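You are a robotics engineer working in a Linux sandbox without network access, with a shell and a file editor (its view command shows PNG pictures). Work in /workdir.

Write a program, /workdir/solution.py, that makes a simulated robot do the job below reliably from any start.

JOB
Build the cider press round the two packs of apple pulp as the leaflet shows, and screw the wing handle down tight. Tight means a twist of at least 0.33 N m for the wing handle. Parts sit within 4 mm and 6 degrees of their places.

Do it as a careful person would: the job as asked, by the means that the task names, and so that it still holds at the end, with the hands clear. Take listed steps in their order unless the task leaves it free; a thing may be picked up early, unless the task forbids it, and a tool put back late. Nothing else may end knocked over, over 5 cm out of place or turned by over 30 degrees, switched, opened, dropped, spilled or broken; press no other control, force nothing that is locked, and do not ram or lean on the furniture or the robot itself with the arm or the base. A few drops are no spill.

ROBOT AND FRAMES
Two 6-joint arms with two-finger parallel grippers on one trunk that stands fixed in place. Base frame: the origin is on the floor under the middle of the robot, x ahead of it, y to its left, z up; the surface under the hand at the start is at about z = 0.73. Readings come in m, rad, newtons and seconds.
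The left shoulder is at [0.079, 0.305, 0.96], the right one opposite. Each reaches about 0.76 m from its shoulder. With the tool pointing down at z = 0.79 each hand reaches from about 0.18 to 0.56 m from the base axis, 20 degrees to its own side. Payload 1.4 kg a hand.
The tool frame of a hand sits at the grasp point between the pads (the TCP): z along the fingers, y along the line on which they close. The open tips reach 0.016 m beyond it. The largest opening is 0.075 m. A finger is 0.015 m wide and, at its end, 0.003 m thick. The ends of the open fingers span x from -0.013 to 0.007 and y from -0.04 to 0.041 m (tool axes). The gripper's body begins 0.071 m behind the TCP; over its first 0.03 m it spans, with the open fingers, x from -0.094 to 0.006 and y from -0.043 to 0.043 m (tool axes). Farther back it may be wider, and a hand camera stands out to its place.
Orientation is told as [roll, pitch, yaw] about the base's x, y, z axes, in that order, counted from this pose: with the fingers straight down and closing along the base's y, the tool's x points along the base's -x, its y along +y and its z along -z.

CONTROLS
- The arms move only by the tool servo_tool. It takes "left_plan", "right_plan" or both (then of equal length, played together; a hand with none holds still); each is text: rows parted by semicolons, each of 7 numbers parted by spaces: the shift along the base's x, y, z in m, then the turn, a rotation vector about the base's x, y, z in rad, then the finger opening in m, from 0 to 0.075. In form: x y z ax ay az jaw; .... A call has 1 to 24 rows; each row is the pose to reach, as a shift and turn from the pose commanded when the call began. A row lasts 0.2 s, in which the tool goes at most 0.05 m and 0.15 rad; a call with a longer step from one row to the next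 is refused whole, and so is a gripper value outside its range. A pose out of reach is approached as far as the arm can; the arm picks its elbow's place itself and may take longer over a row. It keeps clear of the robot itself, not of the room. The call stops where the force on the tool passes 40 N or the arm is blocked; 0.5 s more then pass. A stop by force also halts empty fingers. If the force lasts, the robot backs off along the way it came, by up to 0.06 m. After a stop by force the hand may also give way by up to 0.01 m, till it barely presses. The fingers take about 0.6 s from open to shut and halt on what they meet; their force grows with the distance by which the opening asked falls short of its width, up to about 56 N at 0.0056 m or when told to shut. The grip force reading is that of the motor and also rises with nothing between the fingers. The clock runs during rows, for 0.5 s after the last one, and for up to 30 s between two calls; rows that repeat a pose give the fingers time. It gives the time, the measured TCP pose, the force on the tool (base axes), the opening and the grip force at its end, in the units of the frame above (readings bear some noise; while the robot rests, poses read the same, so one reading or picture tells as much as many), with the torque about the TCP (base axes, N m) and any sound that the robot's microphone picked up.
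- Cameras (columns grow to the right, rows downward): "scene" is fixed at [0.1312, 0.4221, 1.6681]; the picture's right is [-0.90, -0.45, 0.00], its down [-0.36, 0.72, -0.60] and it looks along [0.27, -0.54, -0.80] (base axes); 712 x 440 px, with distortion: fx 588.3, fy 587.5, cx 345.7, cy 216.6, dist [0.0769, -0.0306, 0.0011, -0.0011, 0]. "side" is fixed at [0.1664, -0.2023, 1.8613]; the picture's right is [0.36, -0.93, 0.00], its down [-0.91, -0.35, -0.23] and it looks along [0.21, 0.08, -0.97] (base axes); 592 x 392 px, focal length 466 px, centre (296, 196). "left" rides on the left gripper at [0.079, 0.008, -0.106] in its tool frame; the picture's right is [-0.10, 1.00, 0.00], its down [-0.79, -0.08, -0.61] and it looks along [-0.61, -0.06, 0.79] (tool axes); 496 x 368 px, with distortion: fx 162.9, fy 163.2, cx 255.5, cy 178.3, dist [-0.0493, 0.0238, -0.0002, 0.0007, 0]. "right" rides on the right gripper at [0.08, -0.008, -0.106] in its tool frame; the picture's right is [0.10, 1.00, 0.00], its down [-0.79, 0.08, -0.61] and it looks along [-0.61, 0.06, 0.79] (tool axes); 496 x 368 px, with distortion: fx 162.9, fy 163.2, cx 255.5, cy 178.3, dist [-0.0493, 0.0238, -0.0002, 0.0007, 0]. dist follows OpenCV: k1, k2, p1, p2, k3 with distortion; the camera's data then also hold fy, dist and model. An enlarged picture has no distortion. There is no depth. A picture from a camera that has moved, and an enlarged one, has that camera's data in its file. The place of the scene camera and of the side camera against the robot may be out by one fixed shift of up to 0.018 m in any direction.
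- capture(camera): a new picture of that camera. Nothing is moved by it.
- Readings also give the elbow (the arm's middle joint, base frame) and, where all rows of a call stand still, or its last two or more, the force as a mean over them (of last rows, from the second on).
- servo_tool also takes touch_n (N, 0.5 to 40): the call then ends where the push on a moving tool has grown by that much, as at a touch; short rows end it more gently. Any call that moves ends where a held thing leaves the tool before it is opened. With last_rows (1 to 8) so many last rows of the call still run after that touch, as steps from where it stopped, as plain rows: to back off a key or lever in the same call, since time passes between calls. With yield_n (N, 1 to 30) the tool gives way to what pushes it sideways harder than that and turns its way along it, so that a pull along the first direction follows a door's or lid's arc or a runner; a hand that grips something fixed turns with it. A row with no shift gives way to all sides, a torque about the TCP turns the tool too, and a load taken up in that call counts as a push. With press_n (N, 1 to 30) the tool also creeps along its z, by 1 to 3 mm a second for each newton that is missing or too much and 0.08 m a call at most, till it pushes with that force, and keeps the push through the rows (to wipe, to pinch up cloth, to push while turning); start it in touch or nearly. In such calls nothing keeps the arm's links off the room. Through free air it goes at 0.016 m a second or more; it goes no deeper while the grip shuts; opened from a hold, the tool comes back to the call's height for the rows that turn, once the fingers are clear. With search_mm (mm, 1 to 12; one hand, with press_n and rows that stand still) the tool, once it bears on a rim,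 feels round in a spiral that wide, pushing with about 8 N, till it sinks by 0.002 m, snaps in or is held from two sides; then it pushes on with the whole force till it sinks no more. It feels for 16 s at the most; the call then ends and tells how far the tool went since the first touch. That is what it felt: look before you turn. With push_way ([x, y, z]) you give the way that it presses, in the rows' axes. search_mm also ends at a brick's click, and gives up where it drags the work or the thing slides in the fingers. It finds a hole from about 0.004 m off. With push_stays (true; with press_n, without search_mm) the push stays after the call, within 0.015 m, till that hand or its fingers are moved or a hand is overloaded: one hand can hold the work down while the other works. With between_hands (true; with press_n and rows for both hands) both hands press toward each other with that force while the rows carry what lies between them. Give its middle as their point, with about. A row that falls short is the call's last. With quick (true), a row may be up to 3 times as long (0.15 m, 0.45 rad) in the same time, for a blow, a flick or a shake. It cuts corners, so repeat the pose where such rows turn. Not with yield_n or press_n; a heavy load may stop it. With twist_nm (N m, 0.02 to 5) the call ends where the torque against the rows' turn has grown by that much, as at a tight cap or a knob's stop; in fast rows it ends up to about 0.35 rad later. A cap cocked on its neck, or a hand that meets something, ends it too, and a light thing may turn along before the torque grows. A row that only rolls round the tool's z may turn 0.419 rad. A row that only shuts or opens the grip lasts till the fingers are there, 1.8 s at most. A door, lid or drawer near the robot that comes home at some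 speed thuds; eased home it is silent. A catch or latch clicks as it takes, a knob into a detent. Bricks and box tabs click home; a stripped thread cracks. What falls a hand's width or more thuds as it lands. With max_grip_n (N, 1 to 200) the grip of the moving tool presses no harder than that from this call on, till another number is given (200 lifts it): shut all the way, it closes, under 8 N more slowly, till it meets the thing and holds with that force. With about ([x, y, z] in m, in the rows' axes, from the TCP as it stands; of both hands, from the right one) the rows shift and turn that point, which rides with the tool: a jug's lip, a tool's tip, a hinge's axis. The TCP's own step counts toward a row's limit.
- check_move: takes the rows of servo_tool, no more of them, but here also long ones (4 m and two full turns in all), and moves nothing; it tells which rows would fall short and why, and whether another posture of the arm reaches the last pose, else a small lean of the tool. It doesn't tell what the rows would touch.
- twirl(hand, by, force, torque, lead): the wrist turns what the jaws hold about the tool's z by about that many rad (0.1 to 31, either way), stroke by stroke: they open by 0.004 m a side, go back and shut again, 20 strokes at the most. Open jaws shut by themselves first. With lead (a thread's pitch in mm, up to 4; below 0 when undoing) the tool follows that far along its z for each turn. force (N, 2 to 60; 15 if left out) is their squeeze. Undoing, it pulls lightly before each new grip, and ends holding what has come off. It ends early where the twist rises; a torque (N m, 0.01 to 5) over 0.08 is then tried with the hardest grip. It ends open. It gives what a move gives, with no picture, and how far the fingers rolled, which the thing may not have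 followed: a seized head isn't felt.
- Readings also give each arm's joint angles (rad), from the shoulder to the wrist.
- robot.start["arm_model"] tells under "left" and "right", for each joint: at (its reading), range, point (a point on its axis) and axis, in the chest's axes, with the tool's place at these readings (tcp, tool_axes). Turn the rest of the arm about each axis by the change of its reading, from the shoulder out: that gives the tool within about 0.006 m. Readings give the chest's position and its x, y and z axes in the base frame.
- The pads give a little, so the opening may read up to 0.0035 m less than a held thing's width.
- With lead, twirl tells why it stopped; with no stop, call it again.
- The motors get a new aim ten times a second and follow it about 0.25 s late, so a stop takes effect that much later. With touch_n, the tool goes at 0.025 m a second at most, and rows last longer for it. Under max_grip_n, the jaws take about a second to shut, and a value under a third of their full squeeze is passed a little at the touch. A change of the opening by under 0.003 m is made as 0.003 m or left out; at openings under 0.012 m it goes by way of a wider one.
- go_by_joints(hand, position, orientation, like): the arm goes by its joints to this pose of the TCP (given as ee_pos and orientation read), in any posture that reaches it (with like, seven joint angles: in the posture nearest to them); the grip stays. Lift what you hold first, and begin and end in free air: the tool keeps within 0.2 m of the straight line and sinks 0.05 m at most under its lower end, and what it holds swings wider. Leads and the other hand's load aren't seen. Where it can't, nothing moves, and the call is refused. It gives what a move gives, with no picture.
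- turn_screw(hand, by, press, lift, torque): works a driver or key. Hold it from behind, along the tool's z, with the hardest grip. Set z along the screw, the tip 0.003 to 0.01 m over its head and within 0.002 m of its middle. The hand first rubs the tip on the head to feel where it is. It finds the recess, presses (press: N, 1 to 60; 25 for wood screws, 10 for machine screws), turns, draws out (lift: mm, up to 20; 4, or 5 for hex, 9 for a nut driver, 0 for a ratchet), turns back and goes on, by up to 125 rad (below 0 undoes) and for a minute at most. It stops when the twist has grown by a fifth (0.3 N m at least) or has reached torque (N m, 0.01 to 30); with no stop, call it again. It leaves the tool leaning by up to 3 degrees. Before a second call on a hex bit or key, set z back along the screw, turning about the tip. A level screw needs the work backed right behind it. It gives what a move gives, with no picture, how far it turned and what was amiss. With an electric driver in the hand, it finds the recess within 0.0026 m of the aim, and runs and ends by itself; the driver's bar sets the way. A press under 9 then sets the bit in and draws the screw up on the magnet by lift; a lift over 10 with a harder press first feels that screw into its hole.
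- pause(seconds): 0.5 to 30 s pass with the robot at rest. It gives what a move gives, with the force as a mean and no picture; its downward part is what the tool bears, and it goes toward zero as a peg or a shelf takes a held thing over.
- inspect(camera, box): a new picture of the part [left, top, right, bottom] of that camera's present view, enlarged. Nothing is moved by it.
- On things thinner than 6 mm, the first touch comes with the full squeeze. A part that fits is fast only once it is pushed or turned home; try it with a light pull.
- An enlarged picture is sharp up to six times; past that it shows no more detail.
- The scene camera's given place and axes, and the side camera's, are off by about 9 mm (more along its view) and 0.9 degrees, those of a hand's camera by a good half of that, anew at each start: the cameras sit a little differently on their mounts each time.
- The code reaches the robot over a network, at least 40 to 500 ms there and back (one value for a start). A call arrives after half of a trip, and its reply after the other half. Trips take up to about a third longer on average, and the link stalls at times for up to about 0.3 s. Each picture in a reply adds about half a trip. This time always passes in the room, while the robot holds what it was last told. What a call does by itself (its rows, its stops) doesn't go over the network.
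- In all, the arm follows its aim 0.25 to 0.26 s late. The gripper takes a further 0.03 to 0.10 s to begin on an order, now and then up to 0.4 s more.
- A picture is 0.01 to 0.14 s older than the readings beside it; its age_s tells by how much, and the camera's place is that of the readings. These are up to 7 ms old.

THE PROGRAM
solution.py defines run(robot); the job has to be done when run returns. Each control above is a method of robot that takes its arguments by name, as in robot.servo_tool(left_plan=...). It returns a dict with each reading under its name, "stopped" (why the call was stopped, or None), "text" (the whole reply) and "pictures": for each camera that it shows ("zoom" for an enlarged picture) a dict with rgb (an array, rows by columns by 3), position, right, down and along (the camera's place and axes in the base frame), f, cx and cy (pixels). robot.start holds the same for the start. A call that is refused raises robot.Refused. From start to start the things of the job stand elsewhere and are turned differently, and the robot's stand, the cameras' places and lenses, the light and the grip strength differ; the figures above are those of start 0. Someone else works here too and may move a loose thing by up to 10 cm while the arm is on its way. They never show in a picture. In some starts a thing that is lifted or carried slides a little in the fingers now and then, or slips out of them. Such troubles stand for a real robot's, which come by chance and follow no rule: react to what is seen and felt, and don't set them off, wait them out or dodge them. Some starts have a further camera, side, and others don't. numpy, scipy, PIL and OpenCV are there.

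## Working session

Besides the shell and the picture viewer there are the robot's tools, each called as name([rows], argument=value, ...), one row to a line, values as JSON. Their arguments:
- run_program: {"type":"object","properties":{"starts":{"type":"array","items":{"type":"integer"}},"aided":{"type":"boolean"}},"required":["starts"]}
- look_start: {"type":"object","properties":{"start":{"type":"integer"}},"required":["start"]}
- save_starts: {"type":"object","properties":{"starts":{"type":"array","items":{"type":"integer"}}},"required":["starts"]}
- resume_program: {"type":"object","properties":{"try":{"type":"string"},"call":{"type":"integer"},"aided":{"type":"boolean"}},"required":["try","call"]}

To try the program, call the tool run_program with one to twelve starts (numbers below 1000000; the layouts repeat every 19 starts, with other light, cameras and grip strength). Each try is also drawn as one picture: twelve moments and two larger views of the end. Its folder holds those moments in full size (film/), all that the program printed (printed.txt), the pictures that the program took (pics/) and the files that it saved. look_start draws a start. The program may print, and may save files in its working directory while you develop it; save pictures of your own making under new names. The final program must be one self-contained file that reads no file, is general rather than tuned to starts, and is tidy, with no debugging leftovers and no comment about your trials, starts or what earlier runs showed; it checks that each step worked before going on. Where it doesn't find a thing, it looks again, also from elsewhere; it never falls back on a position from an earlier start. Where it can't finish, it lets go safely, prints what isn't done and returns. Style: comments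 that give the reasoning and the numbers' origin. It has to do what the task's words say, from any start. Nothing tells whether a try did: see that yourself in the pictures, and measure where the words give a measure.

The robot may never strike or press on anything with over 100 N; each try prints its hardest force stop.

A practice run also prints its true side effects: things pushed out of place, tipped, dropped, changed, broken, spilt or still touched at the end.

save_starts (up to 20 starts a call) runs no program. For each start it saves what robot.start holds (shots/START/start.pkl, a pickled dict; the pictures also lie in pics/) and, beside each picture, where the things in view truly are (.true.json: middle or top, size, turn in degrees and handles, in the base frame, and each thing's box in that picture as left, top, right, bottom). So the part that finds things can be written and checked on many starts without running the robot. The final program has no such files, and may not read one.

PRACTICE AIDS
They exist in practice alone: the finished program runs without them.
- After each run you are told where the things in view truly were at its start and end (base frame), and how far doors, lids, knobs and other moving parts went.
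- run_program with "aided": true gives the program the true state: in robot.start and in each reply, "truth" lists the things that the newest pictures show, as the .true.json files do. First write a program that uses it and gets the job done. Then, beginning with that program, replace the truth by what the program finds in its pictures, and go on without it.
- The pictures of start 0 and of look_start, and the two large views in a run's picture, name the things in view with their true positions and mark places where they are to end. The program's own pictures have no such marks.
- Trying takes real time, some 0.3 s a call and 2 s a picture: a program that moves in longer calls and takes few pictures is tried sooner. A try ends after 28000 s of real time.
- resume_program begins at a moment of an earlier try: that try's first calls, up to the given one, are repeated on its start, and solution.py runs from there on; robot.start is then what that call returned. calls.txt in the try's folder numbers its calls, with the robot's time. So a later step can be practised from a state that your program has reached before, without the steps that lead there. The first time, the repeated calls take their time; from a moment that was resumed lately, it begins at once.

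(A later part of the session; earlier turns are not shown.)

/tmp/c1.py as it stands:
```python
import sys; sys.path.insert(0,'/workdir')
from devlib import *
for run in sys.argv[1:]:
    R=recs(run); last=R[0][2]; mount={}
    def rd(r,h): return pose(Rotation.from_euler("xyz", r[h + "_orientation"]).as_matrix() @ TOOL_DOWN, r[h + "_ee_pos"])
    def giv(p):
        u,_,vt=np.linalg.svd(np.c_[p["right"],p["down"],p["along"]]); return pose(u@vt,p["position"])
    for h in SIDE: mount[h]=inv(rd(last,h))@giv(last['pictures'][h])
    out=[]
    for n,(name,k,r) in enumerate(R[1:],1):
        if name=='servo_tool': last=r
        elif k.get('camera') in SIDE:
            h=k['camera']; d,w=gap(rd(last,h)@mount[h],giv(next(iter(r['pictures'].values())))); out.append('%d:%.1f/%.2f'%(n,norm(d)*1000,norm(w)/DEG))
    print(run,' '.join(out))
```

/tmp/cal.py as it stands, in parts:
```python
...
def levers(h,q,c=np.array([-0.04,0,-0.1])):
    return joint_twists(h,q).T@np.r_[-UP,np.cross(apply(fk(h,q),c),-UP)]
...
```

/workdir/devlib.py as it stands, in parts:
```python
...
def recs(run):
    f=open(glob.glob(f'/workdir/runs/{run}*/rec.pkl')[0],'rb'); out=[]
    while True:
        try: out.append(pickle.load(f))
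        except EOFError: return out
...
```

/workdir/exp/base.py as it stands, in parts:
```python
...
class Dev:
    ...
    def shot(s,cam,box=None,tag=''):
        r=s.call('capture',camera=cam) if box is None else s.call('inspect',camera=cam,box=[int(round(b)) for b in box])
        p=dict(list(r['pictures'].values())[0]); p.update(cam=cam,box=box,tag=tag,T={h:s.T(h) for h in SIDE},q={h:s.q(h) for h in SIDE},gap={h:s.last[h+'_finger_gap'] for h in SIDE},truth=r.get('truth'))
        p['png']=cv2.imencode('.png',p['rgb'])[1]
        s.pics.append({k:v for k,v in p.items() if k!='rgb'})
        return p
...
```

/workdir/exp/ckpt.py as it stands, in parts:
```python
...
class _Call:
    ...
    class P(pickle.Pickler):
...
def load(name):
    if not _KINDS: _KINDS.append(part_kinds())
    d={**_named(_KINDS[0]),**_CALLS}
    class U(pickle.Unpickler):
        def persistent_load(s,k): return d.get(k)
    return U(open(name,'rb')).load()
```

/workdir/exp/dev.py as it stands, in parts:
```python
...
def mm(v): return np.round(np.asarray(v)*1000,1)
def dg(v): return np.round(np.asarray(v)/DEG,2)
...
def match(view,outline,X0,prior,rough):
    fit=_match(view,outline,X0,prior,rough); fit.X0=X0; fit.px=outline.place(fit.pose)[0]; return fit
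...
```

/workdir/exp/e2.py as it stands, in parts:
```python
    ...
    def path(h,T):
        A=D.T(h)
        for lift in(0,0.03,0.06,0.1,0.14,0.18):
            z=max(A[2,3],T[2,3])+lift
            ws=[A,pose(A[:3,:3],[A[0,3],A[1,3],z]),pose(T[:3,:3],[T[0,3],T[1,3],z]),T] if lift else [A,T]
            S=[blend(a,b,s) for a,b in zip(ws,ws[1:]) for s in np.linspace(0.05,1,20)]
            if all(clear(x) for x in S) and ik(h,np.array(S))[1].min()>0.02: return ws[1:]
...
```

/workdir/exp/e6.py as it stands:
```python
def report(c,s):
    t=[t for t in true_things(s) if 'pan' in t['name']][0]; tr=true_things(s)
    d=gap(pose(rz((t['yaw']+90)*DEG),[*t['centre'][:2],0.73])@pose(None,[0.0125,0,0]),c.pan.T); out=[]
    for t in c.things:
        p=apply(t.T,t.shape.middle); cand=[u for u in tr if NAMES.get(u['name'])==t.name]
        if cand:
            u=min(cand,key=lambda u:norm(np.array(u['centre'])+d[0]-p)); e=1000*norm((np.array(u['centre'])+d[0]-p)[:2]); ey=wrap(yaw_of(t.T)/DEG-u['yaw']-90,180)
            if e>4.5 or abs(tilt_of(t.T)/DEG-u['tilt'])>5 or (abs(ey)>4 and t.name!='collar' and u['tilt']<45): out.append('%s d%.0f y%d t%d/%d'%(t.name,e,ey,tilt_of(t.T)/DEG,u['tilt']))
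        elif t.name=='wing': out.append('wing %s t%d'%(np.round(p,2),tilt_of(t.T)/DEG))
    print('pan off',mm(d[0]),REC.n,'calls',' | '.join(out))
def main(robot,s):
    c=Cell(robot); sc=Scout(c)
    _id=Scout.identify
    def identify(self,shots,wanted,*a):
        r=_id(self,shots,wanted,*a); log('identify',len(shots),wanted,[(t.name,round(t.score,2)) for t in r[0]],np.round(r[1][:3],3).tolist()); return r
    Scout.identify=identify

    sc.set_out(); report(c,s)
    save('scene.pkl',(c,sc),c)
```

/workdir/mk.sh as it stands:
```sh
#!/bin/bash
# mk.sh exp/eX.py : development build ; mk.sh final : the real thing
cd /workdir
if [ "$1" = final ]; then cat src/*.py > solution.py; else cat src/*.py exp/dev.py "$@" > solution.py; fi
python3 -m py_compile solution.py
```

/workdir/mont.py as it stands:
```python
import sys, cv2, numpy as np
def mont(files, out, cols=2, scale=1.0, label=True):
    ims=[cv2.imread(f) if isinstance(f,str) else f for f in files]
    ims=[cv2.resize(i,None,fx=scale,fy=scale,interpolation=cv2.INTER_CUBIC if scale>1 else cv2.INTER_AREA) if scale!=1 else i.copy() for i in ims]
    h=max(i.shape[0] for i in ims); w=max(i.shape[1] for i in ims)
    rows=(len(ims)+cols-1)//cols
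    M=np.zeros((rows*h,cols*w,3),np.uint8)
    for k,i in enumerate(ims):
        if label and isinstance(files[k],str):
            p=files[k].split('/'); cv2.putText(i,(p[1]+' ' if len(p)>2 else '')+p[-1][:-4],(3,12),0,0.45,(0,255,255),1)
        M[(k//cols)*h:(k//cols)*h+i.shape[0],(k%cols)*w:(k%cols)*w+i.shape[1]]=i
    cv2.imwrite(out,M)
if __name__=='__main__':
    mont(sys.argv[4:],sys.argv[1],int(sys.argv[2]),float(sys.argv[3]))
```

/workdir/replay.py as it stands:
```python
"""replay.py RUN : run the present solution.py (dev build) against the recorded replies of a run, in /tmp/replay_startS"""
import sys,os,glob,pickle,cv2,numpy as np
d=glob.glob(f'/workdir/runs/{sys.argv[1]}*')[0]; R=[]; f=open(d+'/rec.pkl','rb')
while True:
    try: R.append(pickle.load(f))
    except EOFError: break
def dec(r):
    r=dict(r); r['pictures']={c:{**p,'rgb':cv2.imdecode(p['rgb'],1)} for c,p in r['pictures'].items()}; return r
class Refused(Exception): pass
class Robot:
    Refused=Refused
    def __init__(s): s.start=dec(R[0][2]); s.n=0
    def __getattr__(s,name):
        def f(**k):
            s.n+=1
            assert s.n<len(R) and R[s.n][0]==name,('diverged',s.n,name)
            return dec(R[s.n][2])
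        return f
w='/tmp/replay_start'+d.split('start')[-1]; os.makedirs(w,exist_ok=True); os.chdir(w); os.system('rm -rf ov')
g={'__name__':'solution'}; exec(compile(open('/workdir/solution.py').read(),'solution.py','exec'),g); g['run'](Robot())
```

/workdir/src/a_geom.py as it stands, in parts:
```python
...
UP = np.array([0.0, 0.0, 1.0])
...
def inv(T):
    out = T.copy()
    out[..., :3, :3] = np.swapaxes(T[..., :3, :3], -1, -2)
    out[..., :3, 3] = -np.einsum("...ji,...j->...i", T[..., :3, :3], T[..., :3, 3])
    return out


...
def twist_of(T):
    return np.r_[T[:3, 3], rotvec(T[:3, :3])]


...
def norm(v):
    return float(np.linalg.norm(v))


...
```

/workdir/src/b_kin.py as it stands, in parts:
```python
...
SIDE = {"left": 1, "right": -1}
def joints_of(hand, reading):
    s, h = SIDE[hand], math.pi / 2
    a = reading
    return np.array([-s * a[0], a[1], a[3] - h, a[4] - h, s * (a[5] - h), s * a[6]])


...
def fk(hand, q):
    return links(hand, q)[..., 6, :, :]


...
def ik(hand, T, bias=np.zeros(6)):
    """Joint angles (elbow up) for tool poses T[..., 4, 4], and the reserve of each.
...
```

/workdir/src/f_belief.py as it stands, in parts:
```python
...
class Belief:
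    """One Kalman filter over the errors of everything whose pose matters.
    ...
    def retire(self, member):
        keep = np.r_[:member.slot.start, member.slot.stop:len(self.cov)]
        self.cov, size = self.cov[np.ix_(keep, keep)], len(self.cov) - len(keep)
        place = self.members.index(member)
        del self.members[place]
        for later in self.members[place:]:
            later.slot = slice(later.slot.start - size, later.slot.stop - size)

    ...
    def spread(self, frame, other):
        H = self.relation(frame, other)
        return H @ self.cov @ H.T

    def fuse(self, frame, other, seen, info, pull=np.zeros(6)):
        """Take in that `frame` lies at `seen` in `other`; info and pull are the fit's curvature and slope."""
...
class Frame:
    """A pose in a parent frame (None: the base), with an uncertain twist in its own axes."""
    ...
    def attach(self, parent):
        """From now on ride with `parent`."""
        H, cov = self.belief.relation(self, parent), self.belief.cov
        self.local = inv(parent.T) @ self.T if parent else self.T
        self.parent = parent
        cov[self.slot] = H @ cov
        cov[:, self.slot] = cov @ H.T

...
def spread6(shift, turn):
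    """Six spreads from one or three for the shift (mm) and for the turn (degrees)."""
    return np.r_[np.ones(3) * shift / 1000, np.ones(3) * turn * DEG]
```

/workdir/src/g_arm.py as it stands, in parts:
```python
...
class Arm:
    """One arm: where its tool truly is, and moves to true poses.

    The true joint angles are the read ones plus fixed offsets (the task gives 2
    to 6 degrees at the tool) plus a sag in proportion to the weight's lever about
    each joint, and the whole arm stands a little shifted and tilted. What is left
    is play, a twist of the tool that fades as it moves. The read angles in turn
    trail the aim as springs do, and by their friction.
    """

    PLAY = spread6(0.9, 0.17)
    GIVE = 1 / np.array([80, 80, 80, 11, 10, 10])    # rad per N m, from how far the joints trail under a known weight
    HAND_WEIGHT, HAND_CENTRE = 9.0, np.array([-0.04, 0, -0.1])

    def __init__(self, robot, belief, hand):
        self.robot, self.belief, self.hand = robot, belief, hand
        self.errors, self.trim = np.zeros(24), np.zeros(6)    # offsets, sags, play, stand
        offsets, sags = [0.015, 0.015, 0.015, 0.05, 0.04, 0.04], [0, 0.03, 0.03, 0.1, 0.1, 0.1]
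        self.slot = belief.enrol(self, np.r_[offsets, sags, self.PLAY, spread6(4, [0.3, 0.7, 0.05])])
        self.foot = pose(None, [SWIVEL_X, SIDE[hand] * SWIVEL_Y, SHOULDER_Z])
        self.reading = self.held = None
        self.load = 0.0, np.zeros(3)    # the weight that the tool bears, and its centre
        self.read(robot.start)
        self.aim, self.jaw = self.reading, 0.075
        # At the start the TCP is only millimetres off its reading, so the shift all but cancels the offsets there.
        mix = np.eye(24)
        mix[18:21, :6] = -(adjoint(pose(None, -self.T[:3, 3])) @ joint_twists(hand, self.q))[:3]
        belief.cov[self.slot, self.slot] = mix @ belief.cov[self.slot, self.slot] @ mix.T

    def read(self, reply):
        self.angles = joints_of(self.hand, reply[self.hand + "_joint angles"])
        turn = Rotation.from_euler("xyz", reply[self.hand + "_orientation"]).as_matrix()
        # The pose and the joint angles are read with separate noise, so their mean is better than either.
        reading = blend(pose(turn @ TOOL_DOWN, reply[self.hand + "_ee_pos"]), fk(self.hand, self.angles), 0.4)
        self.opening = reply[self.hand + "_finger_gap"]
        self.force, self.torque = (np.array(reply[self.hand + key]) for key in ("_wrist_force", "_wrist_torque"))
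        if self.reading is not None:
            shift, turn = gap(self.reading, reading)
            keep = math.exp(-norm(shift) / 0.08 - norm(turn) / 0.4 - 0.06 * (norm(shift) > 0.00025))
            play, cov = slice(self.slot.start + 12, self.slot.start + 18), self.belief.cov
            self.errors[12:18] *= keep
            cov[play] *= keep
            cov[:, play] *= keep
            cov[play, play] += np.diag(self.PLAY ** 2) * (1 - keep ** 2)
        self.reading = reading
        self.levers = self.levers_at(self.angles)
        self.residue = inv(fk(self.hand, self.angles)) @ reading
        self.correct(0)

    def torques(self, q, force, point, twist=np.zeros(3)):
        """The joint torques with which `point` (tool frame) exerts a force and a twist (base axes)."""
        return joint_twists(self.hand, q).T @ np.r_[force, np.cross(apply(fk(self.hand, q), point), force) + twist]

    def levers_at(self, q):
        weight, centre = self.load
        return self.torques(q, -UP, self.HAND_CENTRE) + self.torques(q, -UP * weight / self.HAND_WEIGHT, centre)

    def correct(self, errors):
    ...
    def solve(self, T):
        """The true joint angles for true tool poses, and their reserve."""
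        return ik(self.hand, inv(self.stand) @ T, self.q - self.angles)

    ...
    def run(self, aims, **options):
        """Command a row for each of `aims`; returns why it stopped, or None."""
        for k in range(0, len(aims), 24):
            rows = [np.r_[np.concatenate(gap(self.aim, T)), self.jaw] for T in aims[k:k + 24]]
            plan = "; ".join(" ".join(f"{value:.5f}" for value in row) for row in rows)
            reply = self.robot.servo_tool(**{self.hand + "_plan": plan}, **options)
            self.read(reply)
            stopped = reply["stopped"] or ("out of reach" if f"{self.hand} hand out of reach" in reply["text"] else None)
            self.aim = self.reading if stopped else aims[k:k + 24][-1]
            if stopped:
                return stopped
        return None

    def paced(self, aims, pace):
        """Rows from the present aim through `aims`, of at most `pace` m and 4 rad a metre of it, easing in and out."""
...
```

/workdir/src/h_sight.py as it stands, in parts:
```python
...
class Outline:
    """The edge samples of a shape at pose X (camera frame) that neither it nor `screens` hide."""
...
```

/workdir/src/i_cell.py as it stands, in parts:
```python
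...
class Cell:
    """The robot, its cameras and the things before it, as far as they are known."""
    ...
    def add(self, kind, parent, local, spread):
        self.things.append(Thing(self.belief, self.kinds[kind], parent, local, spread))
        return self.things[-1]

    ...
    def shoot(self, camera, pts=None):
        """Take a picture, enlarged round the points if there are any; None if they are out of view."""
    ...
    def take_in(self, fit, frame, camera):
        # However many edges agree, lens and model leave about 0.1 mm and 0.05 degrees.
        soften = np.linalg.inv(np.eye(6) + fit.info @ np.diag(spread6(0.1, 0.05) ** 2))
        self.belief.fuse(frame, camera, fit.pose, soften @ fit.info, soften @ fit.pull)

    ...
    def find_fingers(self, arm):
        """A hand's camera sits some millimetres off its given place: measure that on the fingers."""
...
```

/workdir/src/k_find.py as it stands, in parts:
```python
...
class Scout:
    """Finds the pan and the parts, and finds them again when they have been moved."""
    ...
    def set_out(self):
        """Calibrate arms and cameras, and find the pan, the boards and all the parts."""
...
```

```bash
cd /workdir && python3 - <<'EOF'
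p='src/g_arm.py'; s=open(p).read()
s=s.replace('''    each joint, and the whole arm stands a little shifted and tilted. What is left
    is play,''','''    each joint; the swivel, which no weight bears on, lags by its backlash instead.
    The whole arm also stands a little shifted and tilted. What is left
    is play,''')
s=s.replace("HAND_WEIGHT, HAND_CENTRE = 9.0, np.array([-0.04, 0, -0.1])","HAND_WEIGHT, HAND_CENTRE, BACKLASH = 9.0, np.array([-0.028, 0, -0.1]), 0.002")
s=s.replace('''        self.errors, self.trim = np.zeros(24), np.zeros(6)    # offsets, sags, play, stand
        offsets, sags = [0.015, 0.015, 0.015, 0.05, 0.04, 0.04], [0, 0.03, 0.03, 0.1, 0.1, 0.1]
''','''        # Offsets, sags, play and stand; means and spreads are from fitting this model to pictures of the pan.
        self.errors = np.r_[np.zeros(6), self.BACKLASH, 0.03, 0.01, 0.05, 0.11, 0.1, np.zeros(12)]
        offsets, sags = [0.015, 0.02, 0.02, 0.055, 0.04, 0.04], [0.0006, 0.015, 0.025, 0.04, 0.04, 0.07]
        self.trim, self.swivel = np.zeros(6), None
''')
s=s.replace('''        self.reading = reading
        self.levers =''','''        self.reading = reading
        self.swing(reading)
        self.levers =''')
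s=s.replace('''    def torques(self''','''    def swing(self, T):
        """Follow the swivel's outer side, which only moves once the backlash is taken up."""
        motor = ik(self.hand, T)[0][0]
        self.swivel = motor if self.swivel is None else np.clip(self.swivel, motor - self.BACKLASH, motor + self.BACKLASH)
        self.slack = (self.swivel - motor) / self.BACKLASH

    def torques(self''')
s=s.replace('''        return self.torques(q, -UP, self.HAND_CENTRE) + self.torques(q, -UP * weight / self.HAND_WEIGHT, centre)
''','''        levers = self.torques(q, -UP, self.HAND_CENTRE) + self.torques(q, -UP * weight / self.HAND_WEIGHT, centre)
        return np.r_[self.slack, levers[1:]]
''')
s=s.replace('''            self.read(reply)
            stopped''','''            for T in aims[k:k + 24][-8:-1]:
                self.swing(T)
            self.read(reply)
            stopped''')
open(p,'w').write(s)
EOF
cat > /tmp/nis.py <<'EOF'
import sys; sys.path.insert(0,'/workdir')
from devlib import *
class Rb: pass
allv=[]
for run in ('015_start7','015_start22'):
    data,pan,mount=pickle.load(open(f'runs/{run}/cal.pkl','rb')); R=recs(run); rb=Rb(); rb.start=R[0][2]
    for h in SIDE:
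        D=[d for d in data if d['hand']==h and d['quality']>0.55]; rng=np.random.default_rng(0); N=[];E=[]
        for rep in range(12):
            b=Belief(); arm=Arm(rb,b,h); cam=Frame(b,arm,mount[h],spread6(1.5,0.5)); P=Frame(b,None,pan,spread6([8,8,.5],[.05,.05,1])); v=[];e=[]
            for i in rng.permutation(len(D))[:14]:
                d=D[i]; arm.swing(fk(h,d['prev'])); arm.read(R[d['n']-1][2])
                sh=Frame(b,cam,np.eye(4),np.zeros(6)); sh.attach(None)
                soft=np.linalg.inv(np.eye(6)+d['info']@np.diag(spread6(.1,.05)**2))@d['info']
                m=twist_of(inv(inv(sh.T)@P.T)@d['X']); S=b.spread(P,sh)+np.linalg.inv(soft); v.append(m@np.linalg.solve(S,m)); e.append(norm(m[:3])*1000)
                b.fuse(P,sh,d['X'],soft); b.retire(sh)
            N.append(v);E.append(e)
        print(run,h,'NIS',np.round(np.mean(N,0)),'max',np.round(np.max(N)),'err',np.round(np.mean(E,0),1)[[1,2,3,4,6,9,13]],'max after 5',np.round(np.max(np.array(E)[:,5:]),1))
EOF
python3 /tmp/nis.py
```

```text
015_start7 left NIS [2. 1. 1. 1. 1. 1. 1. 1. 1. 2. 1. 2. 2. 2.] max 12.0 err [2.4 1.9 1.1 1.2 1.3 1.2 1.2] max after 5 6.8
015_start7 right NIS [3. 2. 2. 2. 1. 2. 2. 3. 2. 2. 2. 3. 2. 1.] max 9.0 err [8.  3.4 2.8 1.5 1.7 1.6 1.4] max after 5 5.6
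015_start22 left NIS [1. 1. 1. 1. 1. 1. 1. 1. 1. 1. 2. 2. 1. 1.] max 5.0 err [1.9 2.3 1.2 1.5 1.2 1.1 0.9] max after 5 3.2
015_start22 right NIS [1. 2. 2. 2. 2. 1. 1. 1. 2. 2. 2. 2. 1. 1.] max 7.0 err [5.6 3.6 1.8 1.6 1.  1.  0.7] max after 5 3.0
```

```bash
cd /workdir && cat > exp/t1.py <<'EOF'
def main(robot,s):
    c=Cell(robot); sc=Scout(c)
    t0=Cell.track
    def track(self,shot,thing):
        X=inv(shot.T)@thing.T; S=self.belief.spread(thing,shot)
        f=t0(self,shot,thing)
        if f and not f.good:
            g=match(shot.view,Outline(shot.view,thing.shape,X),X,S+np.diag(spread6(10,2)**2),thing.kind.rough); t=twist_of(inv(X)@g.pose)
            print(shot.n,g.quality,mm(t[:3]),dg(t[3:]),'sigma',mm(np.sqrt(np.diag(S))[:3]),dg(np.sqrt(np.diag(S))[3:]),t@np.linalg.solve(S,t)); print(c.arms['left'].errors)
        if REC.n>29: sys.exit()
        return f
    Cell.track=track
    sc.set_out()
EOF
./mk.sh exp/t1.py; python3 replay.py 013_start7; grep see /tmp/replay_start7/log.txt; python3 - <<'EOF'
from devlib import *
R=recs('013_start7')
for n in (14,19,22,26,28): print(n,R[n][0],joints_of('left',R[n][2]['left_joint angles']) if R[n][0]=='servo_tool' else '')
EOF
```

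```text
^^^^^^^^^^^^^^^^^^^^^^^^^^^^^^^^^^^^^^^^^^^^^^^^^^^^^^^^^^^^^^^^^^^^^^^^^^^^
  File "solution.py", line 987, in move
    stopped = self.run(self.paced(aims, pace))
  File "solution.py", line 961, in run
    reply = self.robot.servo_tool(**{self.hand + "_plan": plan}, **options)
  File "solution.py", line 1869, in f
    r=getattr(s.r,name)(**k); s.n+=1; s.dump(name,k,r); s.truth=r.get('truth',s.truth)
  File "/workdir/replay.py", line 16, in f
    assert s.n<len(R) and R[s.n][0]==name,('diverged',s.n,name)
           ^^^^^^^^^^^^^^^^^^^^^^^^^^^^^^
AssertionError: ('diverged', 20, 'servo_tool')

 11   see 9 scene pan q0.74 n190 s5 [ 0.4  7.3 11.4] [0.69 1.17 6.57] 
 11   see 10 left pan q0.68 n188 s7 [ 10.4  -8.5 -13.8] [ 1.37  1.43 -0.42] 
 11   see 11 side pan q0.74 n190 s2 [ 8.7  8.8 -5. ] [ 0.01 -0.37 -0.03] 
 12   see 12 scene leaflet q0.70 n24 s5 [15.6  0.   0. ] [ 0.   -3.2   0.55] 
 13   see 13 side leaflet q0.54 n30 s3 [-1.4 -8.2 -1. ] [ 0.13  0.25 -0.2 ] 
 15   see 15 left pan q0.73 n189 s6 [  7.6 -11.8   0.7] [ 0.15 -0.39 -0.29] 
14 servo_tool [ 1.197  -0.239  -0.0318 -0.1778 -0.3608 -1.124 ]
19 servo_tool [-1.082   0.166   0.3212 -0.1498  0.9882 -0.728 ]
22 servo_tool [-0.26   -0.447   0.0382 -0.1518  0.3992 -1.696 ]
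26 servo_tool [ 0.991   0.456   0.2952 -0.1518 -0.9438  1.201 ]
28 servo_tool [-1.239  -0.815   0.3922 -0.1728  0.5762  1.114 ]
```

```bash
cd /workdir && cat > /tmp/c2.py <<'EOF'
import sys; sys.path.insert(0,'/workdir')
from devlib import *
R=recs('013_start7')
def dec(r):
    r=dict(r); r['pictures']={c:{**p,'rgb':cv2.imdecode(p['rgb'],1)} for c,p in r['pictures'].items()}; return r
class Rb:
    def inspect(s,**k): return dec(R[s.n][2])
    capture=inspect
rb=Rb(); rb.start=dec(R[0][2]); c=Cell(rb)
old,_=load('runs/013_start7/scene.pkl'); pan=c.add('pan',None,old.pan.T,spread6([10,10,.5],[.05,.05,1]))
for n,(name,k,r) in enumerate(R[1:48],1):
    rb.n=n
    if name=='servo_tool': c.arms['left' if 'left_plan' in k else 'right'].read(r)
    elif n in (2,4): 
        cam=c.cameras[k['camera']]; a=cam.local; print('fingers',c.find_fingers(c.arms[k['camera']]),np.round(twist_of(inv(a)@cam.local)*1000,1))
    elif n in (9,10,11,15,20,23,27,29,32,37,40,44,47):
        shot=c.shoot(c.cameras[k['camera']]); X=inv(shot.T)@pan.T; S=c.belief.spread(pan,shot)
        g=match(shot.view,Outline(shot.view,pan.shape,X),X,S+np.diag(spread6(6,1.5)**2),0.0003); t=twist_of(inv(X)@g.pose)
        print(n,k['camera'],'%.2f'%g.quality,np.round(t*1000,1),'sigma',np.round(np.sqrt(np.diag(S))*1000,1),'%.0f'%(t@np.linalg.solve(S+np.linalg.inv(g.info),t)))
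        c.take_in(g,pan,shot); c.belief.retire(shot)
        if n in (27,29): print(np.round(c.arms['left'].errors*1000,1))
EOF
python3 /tmp/c2.py
```

```text
fingers True [-0.2 -0.1 -4.3 -0.2  2.3  7. ]
fingers True [-0.6  1.5 -5.  -1.6 -4.9 -0.3]
9 scene 0.75 [-37.2  25.2  11.5  14.4  22.3   3.4] sigma [19.7 19.8 15.2 15.7 15.7 23.5] 6
10 left 0.69 [-24.2   7.2 -21.7  25.4  62.7 -24. ] sigma [27.2 24.3 17.2 41.5 63.6 44.5] 3
11 side 0.74 [-5.6 16.2 -6.4  3.5  0.2  1. ] sigma [19.7 19.9 14.8 15.7 15.7 18.3] 1
15 left 0.73 [ 4.3 -7.2 -1.1  7.3 -4.2 -5.9] sigma [ 6.   9.2  6.5 13.9 10.5  5.4] 5
20 left 0.71 [ 0.3  6.5  0.4 11.6  1.7  8. ] sigma [ 3.4  4.9  3.1  8.9 11.5  7.4] 3
23 left 0.75 [ 1.4 -0.2  0.6 -1.3 -4.2  1. ] sigma [2.7 2.6 1.8 4.4 5.2 4.3] 1
27 left 0.69 [-0.8 -1.  -0.1 -8.3  1.3  2.2] sigma [3.  2.4 2.7 6.1 7.5 4.4] 5
[  2.    8.3  -9.9 -53.5   4.2  27.    1.8  25.   13.3  92.7 118.4 102.5   0.8   0.   -0.    0.2  -1.2   1.1  -9.9  -8.    3.1  -3.2 -12.2   0. ]
29 left 0.71 [-13.8 -13.1  -6.5  -8.6  17.7  -8. ] sigma [2.3 2.7 1.9 5.2 4.7 4. ] 73
[  9.4   5.2 -12.  -45.    7.4  20.1   1.8  35.8  13.7 111.1 107.7 123.9  -3.    2.4   0.1  -5.1  -7.9   2.4  -7.4  -8.6   2.2  -5.9 -15.1   0.1]
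32 right 0.36 [-50.9  13.1 -55.1 -13.5 109.   22.1] sigma [26.5 25.9 30.2 41.5 63.5 43.6] 5
37 right 0.64 [ 12.8  -6.1   7.8  -5.  -31.2 -12.1] sigma [ 6.1  5.2  7.5 10.5 11.5  7.3] 9
40 right 0.57 [ 1.1  3.1  3.2  1.3 -6.8  2.4] sigma [3.8 4.7 3.5 7.8 6.3 5.8] 2
44 right 0.70 [  1.9  -6.8  -6.3 -10.1   1.4  -4.7] sigma [3.6 3.4 3.1 7.  6.2 5.2] 6
47 right 0.72 [-1.6  2.2 -0.8  1.   3.2  3.1] sigma [2.5 2.8 2.6 6.  5.2 3.9] 2
```

```bash
cd /workdir && python3 - <<'EOF'
p='src/g_arm.py'; s=open(p).read()
s=s.replace('''            for T in aims[k:k + 24][-8:-1]:
                self.swing(T)
            self.read(reply)
''','''            self.read(reply, [] if reply["stopped"] else aims[k:k + 24])
''')
s=s.replace("    def read(self, reply):\n","    def read(self, reply, aims=()):\n")
s=s.replace("        self.swing(reading)\n","        self.swing(ik(self.hand, np.array([*aims, reading]))[0][:, 0])\n")
a=s.index("    def swing("); b=s.index("    def torques(")
s=s[:a]+'''    def swing(self, angles):
        """Follow the swivel's outer side through the motor's angles; it only moves once the backlash is taken up."""
        for angle in [*angles[np.abs(angles - angles[-1]) > 0.015], angles[-1]]:
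            self.swivel = np.clip(self.swivel, angle - self.BACKLASH, angle + self.BACKLASH)
        self.slack = (self.swivel - angles[-1]) / self.BACKLASH

'''+s[b:]
s=s.replace("self.trim, self.swivel = np.zeros(6), None","self.trim, self.swivel = np.zeros(6), 0.0")
s=s.replace('''        stopped = self.run(self.paced(aims, pace))
''','''        # The wrist still creeps for some tenths of a second, which would spoil the next picture.
        stopped = self.run(self.paced(aims, pace) + [aims[-1]] * 2)
''')
open(p,'w').write(s)
EOF
sed -i 's/^    Scout.identify=identify$/    Scout.identify=identify; _ex=Scout.examine\n    def examine(self,*a):\n        t=Cell.track; Cell.track=_track\n        try: return _ex(self,*a)\n        finally: Cell.track=t\n    Scout.examine=examine/; s/round(t.score,2)/round(float(t.score),2)/' exp/e6.py; ./mk.sh exp/e6.py
```

```text
(no output)
```

run_program(starts=[7,0,1,2])

```text
start 7: the program ran to its end; ended at 294 s after 108 calls; force stops 0; side effects: none; picture: runs/016_start7/film.png
truly, at the start (base frame, m): press pan middle [0.461, 0.147, 0.838], turned -83.0 degrees; oak stave middle [0.577, 0.465, 0.796], turned -93.0 degrees; oak stave middle [0.572, 0.375, 0.796], turned -93.0 degrees; oak stave middle [0.522, 0.468, 0.796], turned -93.0 degrees; oak stave middle [0.517, 0.378, 0.796], turned -93.0 degrees; oak stave middle [0.467, 0.471, 0.796], turned -93.0 degrees; oak stave middle [0.462, 0.381, 0.796], turned -93.0 degrees; oak stave middle [0.412, 0.473, 0.796], turned -93.0 degrees; oak stave middle [0.407, 0.384, 0.796], turned -93.0 degrees; pack of apple pulp middle [0.352, 0.488, 0.786], turned -93.0 degrees; half round plate middle [0.406, -0.072, 0.757], turned -85.0 degrees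; pack of apple pulp middle [0.269, 0.338, 0.751], turned 152.0 degrees; half round plate middle [0.416, -0.183, 0.757], turned -85.0 degrees; basket hoop middle [0.522, -0.087, 0.759], turned -85.0 degrees; bridge block middle [0.549, -0.198, 0.751], turned -85.0 degrees; thrust collar middle [0.349, -0.184, 0.746], turned -47.0 degrees
truly, at the end (base frame, m): press pan middle [0.461, 0.147, 0.838], turned -83.0 degrees; oak stave middle [0.577, 0.465, 0.796], turned -93.0 degrees; oak stave middle [0.572, 0.375, 0.796], turned -93.0 degrees; oak stave middle [0.522, 0.468, 0.796], turned -93.0 degrees; oak stave middle [0.517, 0.378, 0.796], turned -93.0 degrees; oak stave middle [0.467, 0.471, 0.796], turned -93.0 degrees; oak stave middle [0.462, 0.381, 0.796], turned -93.0 degrees; oak stave middle [0.412, 0.473, 0.796], turned -93.0 degrees; oak stave middle [0.407, 0.384, 0.796], turned -93.0 degrees; pack of apple pulp middle [0.352, 0.488, 0.786], turned -93.0 degrees; half round plate middle [0.406, -0.072, 0.757], turned -85.0 degrees; pack of apple pulp middle [0.269, 0.338, 0.751], turned 152.0 degrees; half round plate middle [0.416, -0.183, 0.757], turned -85.0 degrees; basket hoop middle [0.522, -0.087, 0.759], turned -85.0 degrees; bridge block middle [0.549, -0.198, 0.751], turned -85.0 degrees; thrust collar middle [0.349, -0.184, 0.746], turned -47.0 degrees
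pan off [ 0.  -8.2  0.4] 108 calls stave d3 y3 t6/0 | stave d10 y2 t9/0 | stave d1 y0 t5/0 | block d5 y0 t1/0 | collar d5 y-71 t1/0 | wing [ 0.3  -0.04  0.75] t0

start 0: the program ran to its end; ended at 126 s after 57 calls; force stops 0; side effects: none; picture: runs/016_start0/film.png
truly, at the start (base frame, m): press pan middle [0.519, -0.228, 0.838], turned -84.0 degrees; oak stave middle [0.621, 0.115, 0.796], turned -93.0 degrees; oak stave middle [0.616, 0.026, 0.796], turned -93.0 degrees; oak stave middle [0.566, 0.118, 0.796], turned -93.0 degrees; oak stave middle [0.561, 0.028, 0.796], turned -93.0 degrees; oak stave middle [0.511, 0.121, 0.796], turned -93.0 degrees; oak stave middle [0.506, 0.031, 0.796], turned -93.0 degrees; oak stave middle [0.456, 0.124, 0.796], turned -93.0 degrees; oak stave middle [0.451, 0.034, 0.796], turned -93.0 degrees; pack of apple pulp middle [0.314, 0.134, 0.751], turned 141.0 degrees; half round plate middle [0.463, -0.452, 0.757], turned -90.0 degrees; pack of apple pulp middle [0.309, -0.078, 0.75], turned 132.0 degrees; half round plate middle [0.462, -0.564, 0.757], turned -90.0 degrees; basket hoop middle [0.576, -0.478, 0.759], turned -90.0 degrees; bridge block middle [0.593, -0.591, 0.751], turned -90.0 degrees; thrust collar middle [0.351, -0.62, 0.743], turned -43.0 degrees
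truly, at the end (base frame, m): press pan middle [0.519, -0.228, 0.838], turned -84.0 degrees; oak stave middle [0.621, 0.115, 0.796], turned -93.0 degrees; oak stave middle [0.616, 0.026, 0.796], turned -93.0 degrees; oak stave middle [0.566, 0.118, 0.796], turned -93.0 degrees; oak stave middle [0.561, 0.028, 0.796], turned -93.0 degrees; oak stave middle [0.511, 0.121, 0.796], turned -93.0 degrees; oak stave middle [0.506, 0.031, 0.796], turned -93.0 degrees; oak stave middle [0.456, 0.124, 0.796], turned -93.0 degrees; oak stave middle [0.451, 0.034, 0.796], turned -93.0 degrees; pack of apple pulp middle [0.314, 0.134, 0.751], turned 141.0 degrees; half round plate middle [0.463, -0.452, 0.757], turned -90.0 degrees; pack of apple pulp middle [0.309, -0.078, 0.75], turned 132.0 degrees; half round plate middle [0.462, -0.564, 0.757], turned -90.0 degrees; basket hoop middle [0.576, -0.478, 0.759], turned -90.0 degrees; bridge block middle [0.593, -0.591, 0.751], turned -90.0 degrees; thrust collar middle [0.351, -0.62, 0.743], turned -43.0 degrees
pan off [-1.6 -0.7  0.2] 57 calls wing [ 0.38 -0.48  0.75] t2 | pack d2 y-89 t103/90

start 1: the program ran to its end; ended at 85 s after 49 calls; force stops 0; side effects: none; picture: runs/016_start1/film.png
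truly, at the start (base frame, m): press pan middle [0.422, -0.007, 0.838], turned -80.0 degrees; oak stave middle [0.565, 0.328, 0.796], turned -91.0 degrees; oak stave middle [0.564, 0.238, 0.796], turned -91.0 degrees; oak stave middle [0.51, 0.328, 0.796], turned -91.0 degrees; oak stave middle [0.509, 0.238, 0.796], turned -91.0 degrees; oak stave middle [0.455, 0.329, 0.796], turned -91.0 degrees; oak stave middle [0.454, 0.239, 0.796], turned -91.0 degrees; oak stave middle [0.4, 0.329, 0.796], turned -91.0 degrees; oak stave middle [0.399, 0.239, 0.796], turned -91.0 degrees; pack of apple pulp middle [0.327, 0.394, 0.786], turned 158.0 degrees; half round plate middle [0.398, -0.256, 0.757], turned -87.0 degrees; pack of apple pulp middle [0.324, 0.204, 0.786], turned 127.0 degrees; half round plate middle [0.405, -0.368, 0.757], turned -87.0 degrees; basket hoop middle [0.513, -0.275, 0.759], turned -87.0 degrees; bridge block middle [0.537, -0.387, 0.751], turned -87.0 degrees; thrust collar middle [0.297, -0.377, 0.745], turned -26.0 degrees
truly, at the end (base frame, m): press pan middle [0.422, -0.007, 0.838], turned -80.0 degrees; oak stave middle [0.565, 0.328, 0.796], turned -91.0 degrees; oak stave middle [0.564, 0.238, 0.796], turned -91.0 degrees; oak stave middle [0.51, 0.328, 0.796], turned -91.0 degrees; oak stave middle [0.509, 0.238, 0.796], turned -91.0 degrees; oak stave middle [0.455, 0.329, 0.796], turned -91.0 degrees; oak stave middle [0.454, 0.239, 0.796], turned -91.0 degrees; oak stave middle [0.4, 0.329, 0.796], turned -91.0 degrees; oak stave middle [0.399, 0.239, 0.796], turned -91.0 degrees; pack of apple pulp middle [0.327, 0.394, 0.786], turned 158.0 degrees; half round plate middle [0.398, -0.256, 0.757], turned -87.0 degrees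; pack of apple pulp middle [0.324, 0.204, 0.786], turned 127.0 degrees; half round plate middle [0.405, -0.368, 0.757], turned -87.0 degrees; basket hoop middle [0.513, -0.275, 0.759], turned -87.0 degrees; bridge block middle [0.537, -0.387, 0.751], turned -87.0 degrees; thrust collar middle [0.297, -0.377, 0.745], turned -26.0 degrees
pan off [-0.5 -0.3  0.1] 49 calls wing [ 0.3  -0.26  0.75] t3

start 2: the program ran to its end; ended at 212 s after 101 calls; force stops 0; side effects: none; picture: runs/016_start2/film.png
truly, at the start (base frame, m): press pan middle [0.496, -0.132, 0.838], turned -95.0 degrees; oak stave middle [0.617, 0.254, 0.796], turned -86.0 degrees; oak stave middle [0.624, 0.164, 0.796], turned -86.0 degrees; oak stave middle [0.562, 0.25, 0.796], turned -86.0 degrees; oak stave middle [0.569, 0.16, 0.796], turned -86.0 degrees; oak stave middle [0.507, 0.245, 0.796], turned -86.0 degrees; oak stave middle [0.514, 0.156, 0.796], turned -86.0 degrees; oak stave middle [0.453, 0.241, 0.796], turned -86.0 degrees; oak stave middle [0.459, 0.152, 0.796], turned -86.0 degrees; pack of apple pulp middle [0.403, 0.276, 0.786], turned 105.0 degrees; half round plate middle [0.456, -0.339, 0.757], turned -93.0 degrees; pack of apple pulp middle [0.406, 0.107, 0.786], turned -60.0 degrees; half round plate middle [0.45, -0.451, 0.757], turned -93.0 degrees; basket hoop middle [0.568, -0.372, 0.759], turned -93.0 degrees; bridge block middle [0.579, -0.486, 0.751], turned -93.0 degrees; thrust collar middle [0.377, -0.466, 0.746], turned -93.0 degrees
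truly, at the end (base frame, m): press pan middle [0.496, -0.132, 0.838], turned -95.0 degrees; oak stave middle [0.617, 0.254, 0.796], turned -86.0 degrees; oak stave middle [0.624, 0.164, 0.796], turned -86.0 degrees; oak stave middle [0.562, 0.25, 0.796], turned -86.0 degrees; oak stave middle [0.569, 0.16, 0.796], turned -86.0 degrees; oak stave middle [0.507, 0.245, 0.796], turned -86.0 degrees; oak stave middle [0.514, 0.156, 0.796], turned -86.0 degrees; oak stave middle [0.453, 0.241, 0.796], turned -86.0 degrees; oak stave middle [0.459, 0.152, 0.796], turned -86.0 degrees; pack of apple pulp middle [0.403, 0.276, 0.786], turned 105.0 degrees; half round plate middle [0.456, -0.339, 0.757], turned -93.0 degrees; pack of apple pulp middle [0.406, 0.107, 0.786], turned -60.0 degrees; half round plate middle [0.45, -0.451, 0.757], turned -93.0 degrees; basket hoop middle [0.568, -0.372, 0.759], turned -93.0 degrees; bridge block middle [0.579, -0.486, 0.751], turned -93.0 degrees; thrust collar middle [0.377, -0.466, 0.746], turned -93.0 degrees
pan off [-0.8  2.1  0.5] 101 calls wing [ 0.36 -0.32  0.75] t0 | stave d5 y1 t5/0 | stave d2 y-1 t5/0
```

```bash
cd /workdir
for s in 7 0 2; do echo == $s; grep -E "identify|BAD" runs/016_start$s/log.txt | sed "s/'//g; s/stave, stave, stave, stave, stave, stave, stave, stave/8st/; s/(stave, /(/g" | cut -c1-330; done
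```

```text
== 7
 37   see 37 right pan q0.20 n162 s0 [ 0.  -0.2 -0.2] [-0.02 -0.04 -0.07] BAD
 43   see 43 right pan q0.24 n188 s0 [ 0.   0.  -0.5] [-0.14 -0.02  0.11] BAD
 48 identify 14 [board, board] [] [[0.462, 0.417, 0.734], [0.46, -0.13, 0.734], [0.456, 0.418, 0.734]]
 48 identify 14 [stave, stave, hoop, plate, plate, block, collar, wing] [] [[0.577, 0.458, 0.799], [0.52, 0.461, 0.796], [0.408, -0.079, 0.755]]
 48 identify 14 [stave, stave, stave, hoop, plate, plate, block, collar, wing] [(0.77)] [[0.577, 0.458, 0.799], [0.52, 0.461, 0.796], [0.408, -0.079, 0.755]]
 48 identify 14 [pack, pack, 8st, hoop, plate, plate, block, collar, wing] [(0.82), (pack, 0.81), (0.77), (0.75), (0.75), (0.74), (pack, 0.72), (0.77)] [[0.577, 0.458, 0.799], [0.52, 0.461, 0.796], [0.408, -0.079, 0.755]]
 55 identify 18 [board] [] [[0.458, -0.13, 0.734], [0.453, -0.131, 0.734], [0.462, -0.13, 0.734]]
 55 identify 18 [board, board] [(board, 0.79)] [[0.458, -0.13, 0.734], [0.453, -0.131, 0.734], [0.462, -0.13, 0.734]]
 55 identify 18 [hoop, plate, plate, block, collar, wing] [] [[0.407, -0.078, 0.756], [0.521, -0.096, 0.755], [0.521, -0.096, 0.755]]
 55 identify 18 [stave, stave, hoop, plate, plate, block, collar, wing] [(0.8), (0.8)] [[0.407, -0.078, 0.756], [0.521, -0.096, 0.755], [0.521, -0.096, 0.755]]
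 63   see 63 right pan q0.24 n182 s1 [-0.2 -0.9  0.1] [-0.08  0.12 -0.08] BAD
 64 identify 22 [board] [] [[0.457, -0.13, 0.734], [0.453, -0.13, 0.734]]
 64 identify 22 [hoop, plate, plate, block, collar, wing] [] [[0.406, -0.078, 0.756], [0.521, -0.096, 0.755], [0.522, -0.095, 0.757]]
 83   see 83 right pan q0.26 n192 s0 [-0.3  0.5 -0.2] [0.07 0.04 0.02] BAD
 88   see 88 right pan q0.25 n176 s0 [ 0.2  0.2 -0.3] [ 0.   -0.03  0.01] BAD
 91   see 91 right pan q0.70 n192 s47 [ 6.1 -4.8  1.1] [ 0.81 -0.25 -0.81] BAD
 94   see 94 right pan q0.25 n186 s0 [-0.4 -0.2 -0.1] [-0.02  0.08 -0.07] BAD
 99 identify 36 [board] [(board, 0.69)] []
 99 identify 36 [wing] [] [[0.3, -0.04, 0.754], [0.3, -0.041, 0.753], [0.299, -0.04, 0.753]]
 99 identify 36 [plate, collar, wing] [(plate, 0.72), (collar, 0.71)] [[0.3, -0.04, 0.754], [0.3, -0.041, 0.753], [0.299, -0.04, 0.753]]
 99 identify 36 [hoop, plate, plate, block, collar, wing] [(hoop, 0.76), (plate, 0.71), (block, 0.68), (plate, 0.72), (collar, 0.71)] [[0.3, -0.04, 0.754], [0.3, -0.041, 0.753], [0.299, -0.04, 0.753]]
107   see 107 right pan q0.23 n183 s0 [ 0.1 -0.3 -0.1] [-0.03  0.05 -0.03] BAD
108 identify 40 [wing] [(wing, 0.67)] []
== 0
 48 identify 14 [board, board] [(board, 0.96), (board, 0.9)] []
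 48 identify 14 [pack, stave] [] [[0.312, 0.135, 0.75], [0.477, -0.235, 0.757], [0.313, 0.134, 0.75]]
 48 identify 14 [pack, pack, 8st, hoop, plate, plate, block, collar, wing] [(pack, 1.08), (hoop, 0.96), (block, 0.94), (plate, 0.94), (plate, 0.9), (0.88), (0.85), (collar, 0.85), (0.84), (0.81), (0.8), (0.79), (wing, 0.79), (0.77)] [[0.312, 0.135, 0.75], [0.477, -0.235, 0.757], [0.313, 0.134, 0.75]]
 57 identify 18 [pack, stave] [(0.82), (pack, 0.79)] []
== 2
 48 identify 14 [board, board] [(board, 0.87), (board, 0.78)] []
 48 identify 14 [pack] [] [[0.455, -0.125, 0.753], [0.456, -0.137, 0.75], [0.231, -0.259, 0.748]]
 48 identify 14 [pack, stave] [(0.73)] [[0.455, -0.125, 0.753], [0.456, -0.137, 0.75], [0.231, -0.259, 0.748]]
 48 identify 14 [pack, stave, stave, stave, stave, stave] [(0.77), (0.75), (0.73), (0.73), (0.73)] [[0.455, -0.125, 0.753], [0.456, -0.137, 0.75], [0.231, -0.259, 0.748]]
 48 identify 14 [pack, 8st] [(0.77), (0.73), (0.73), (0.77), (0.75), (0.73), (0.73), (0.73)] [[0.455, -0.125, 0.753], [0.456, -0.137, 0.75], [0.231, -0.259, 0.748]]
 48 identify 14 [pack, pack, 8st, hoop, plate, plate, block, collar, wing] [(hoop, 0.93), (block, 0.91), (plate, 0.87), (plate, 0.85), (collar, 0.84), (pack, 0.82), (wing, 0.77), (0.77), (0.73), (0.73), (0.77), (0.75), (0.73), (0.73), (0.73)] [[0.455, -0.125, 0.753], [0.456, -0.137, 0.75], [0.231, -0.259, 0.748]]
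 57 identify 18 [pack] [] [[0.455, -0.124, 0.756], [0.457, -0.119, 0.75], [0.457, -0.132, 0.75]]
 67 identify 22 [pack] [] [[0.455, -0.127, 0.758], [0.457, -0.121, 0.75], [0.457, -0.133, 0.751]]
 94   see 94 right pan q0.60 n189 s57 [ 7.7 -0.2  9.3] [ 1.05 -0.41 -0.77] BAD
101 identify 36 [pack] [(pack, 0.71)] []
```

```bash
cd /workdir && python3 /tmp/c1.py 016_start2 016_start7 | tr ' ' '\n' | grep -E "^(016|8[0-9]|9[0-9]|3[0-9]):?" | tr '\n' ' '; python3 - <<'EOF'
from devlib import *
for run,ns in (('016_start2',(93,)),('016_start7',(90,))):
    R=recs(run)
    for n in ns: print(R[n][0],joints_of('right',R[n][2]['right_joint angles']),R[n][2]['right_ee_pos'],R[n][2]['right_wrist_force'],R[n][2]['right_wrist_torque'])
ims=[cv2.resize(cv2.imread(f'runs/016_start{s}/ov/%04d.jpg'%n),(420,310)) for s,n in ((7,32),(7,37),(7,91),(2,94),(2,16),(2,17))]
cv2.imwrite('/tmp/m.png',np.vstack([np.hstack(ims[:3]),np.hstack(ims[3:])]))
EOF
grep "right pan" runs/016_start2/log.txt | cut -c1-100;  grep "right pan" runs/016_start7/log.txt | head -5| cut -c1-100
```

```text
016_start2 33:0.4/0.12 34:0.4/0.12 36:0.5/0.09 37:0.6/0.09 80:1.5/0.05 82:1.5/0.05 86:0.7/0.06 87:0.7/0.06 90:0.5/0.07 91:0.5/0.07 94:0.9/0.29 95:0.9/0.28 97:0.8/0.09 016_start7 32:0.2/0.07 33:0.4/0.43 37:0.2/0.11 38:0.1/0.24 83:0.3/0.28 84:1.1/0.68 88:0.7/0.14 89:0.8/0.21 91:0.5/0.12 92:0.5/0.12 94:1.1/0.13 97:1.3/0.14 servo_tool [-0.613  -0.744  -0.1608 -0.2078  0.0668  1.33  ] [0.1717, -0.4171, 1.2669] [0.0, -0.3, -1.1] [-0.03, -0.08, -0.04]
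servo_tool [ 1.288   0.145   0.0802 -0.0928 -0.6422 -1.377 ] [0.1981, -0.058, 0.9951] [-0.6, -1.7, 0.4] [0.01, 0.04, 0.0]
 33   see 33 right pan q0.72 n174 s1 [ 3.4 -8.9 -9.4] [-0.3   1.11 -1.27] 
 36   see 36 right pan q0.65 n42 s5 [-9.1  3.  -5. ] [ 0.94  1.36 -0.05] 
 40   see 40 right pan q0.57 n189 s4 [-2.   3.8  0. ] [-0.11  0.4   0.29] 
 44   see 44 right pan q0.70 n185 s2 [-1.8  4.2 -0.8] [0.42 0.08 0.01] 
 46   see 46 right pan q0.72 n187 s4 [-2.   2.6 -3.2] [0.26 0.17 0.16] 
 51   see 51 right pan q0.75 n162 s1 [-0.8  1.5  0. ] [ 0.12 -0.05  0.08] 
 55   see 55 right pan q0.63 n179 s5 [1.1 0.3 2.5] [-0.07 -0.2  -0.05] 
 59   see 59 right pan q0.72 n189 s5 [-2.  -1.9 -3.1] [-0.21  0.46 -0.12] 
 62   see 62 right pan q0.74 n131 s1 [0.6 0.3 1.4] [ 0.12 -0.14  0.07] 
 86   see 86 right pan q0.57 n190 s1 [-0.3 -0.6 -0.7] [-0.14  0.07 -0.03] 
 90   see 90 right pan q0.74 n189 s1 [0.3 0.8 1.2] [ 0.19 -0.08  0.09] 
 94   see 94 right pan q0.60 n189 s57 [ 7.7 -0.2  9.3] [ 1.05 -0.41 -0.77] BAD
 97   see 97 right pan q0.70 n184 s2 [ 0.8  0.8 -1.1] [ 0.08 -0.1   0.01] 
100   see 100 right pan q0.59 n188 s2 [-1.8  0.8  0.5] [-0.05  0.13  0.02] 
 32   see 32 right pan q0.43 n191 s10 [-53.1  -6.2 -72.6] [-6.24  4.12  4.34] 
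 37   see 37 right pan q0.20 n162 s0 [ 0.  -0.2 -0.2] [-0.02 -0.04 -0.07] BAD
 40   see 40 right pan q0.47 n192 s31 [ 19.3 -12.5  12.8] [ 0.27 -1.04 -1.46] 
 43   see 43 right pan q0.24 n188 s0 [ 0.   0.  -0.5] [-0.14 -0.02  0.11] BAD
 46   see 46 right pan q0.59 n190 s24 [9.4 4.9 4.3] [ 1.07  0.22 -1.01] [ WARN:0@0.265] global loadsave.cpp:275 findDecoder imread_('runs/016_start2/ov/0017.jpg'): can't open/read file: check file path/integrity
Traceback (most recent call last):
  File "<stdin>", line 5, in <module>
cv2.error: OpenCV(4.12.0) /io/opencv/modules/imgproc/src/resize.cpp:4208: error: (-215:Assertion failed) !ssize.empty() in function 'resize'
```

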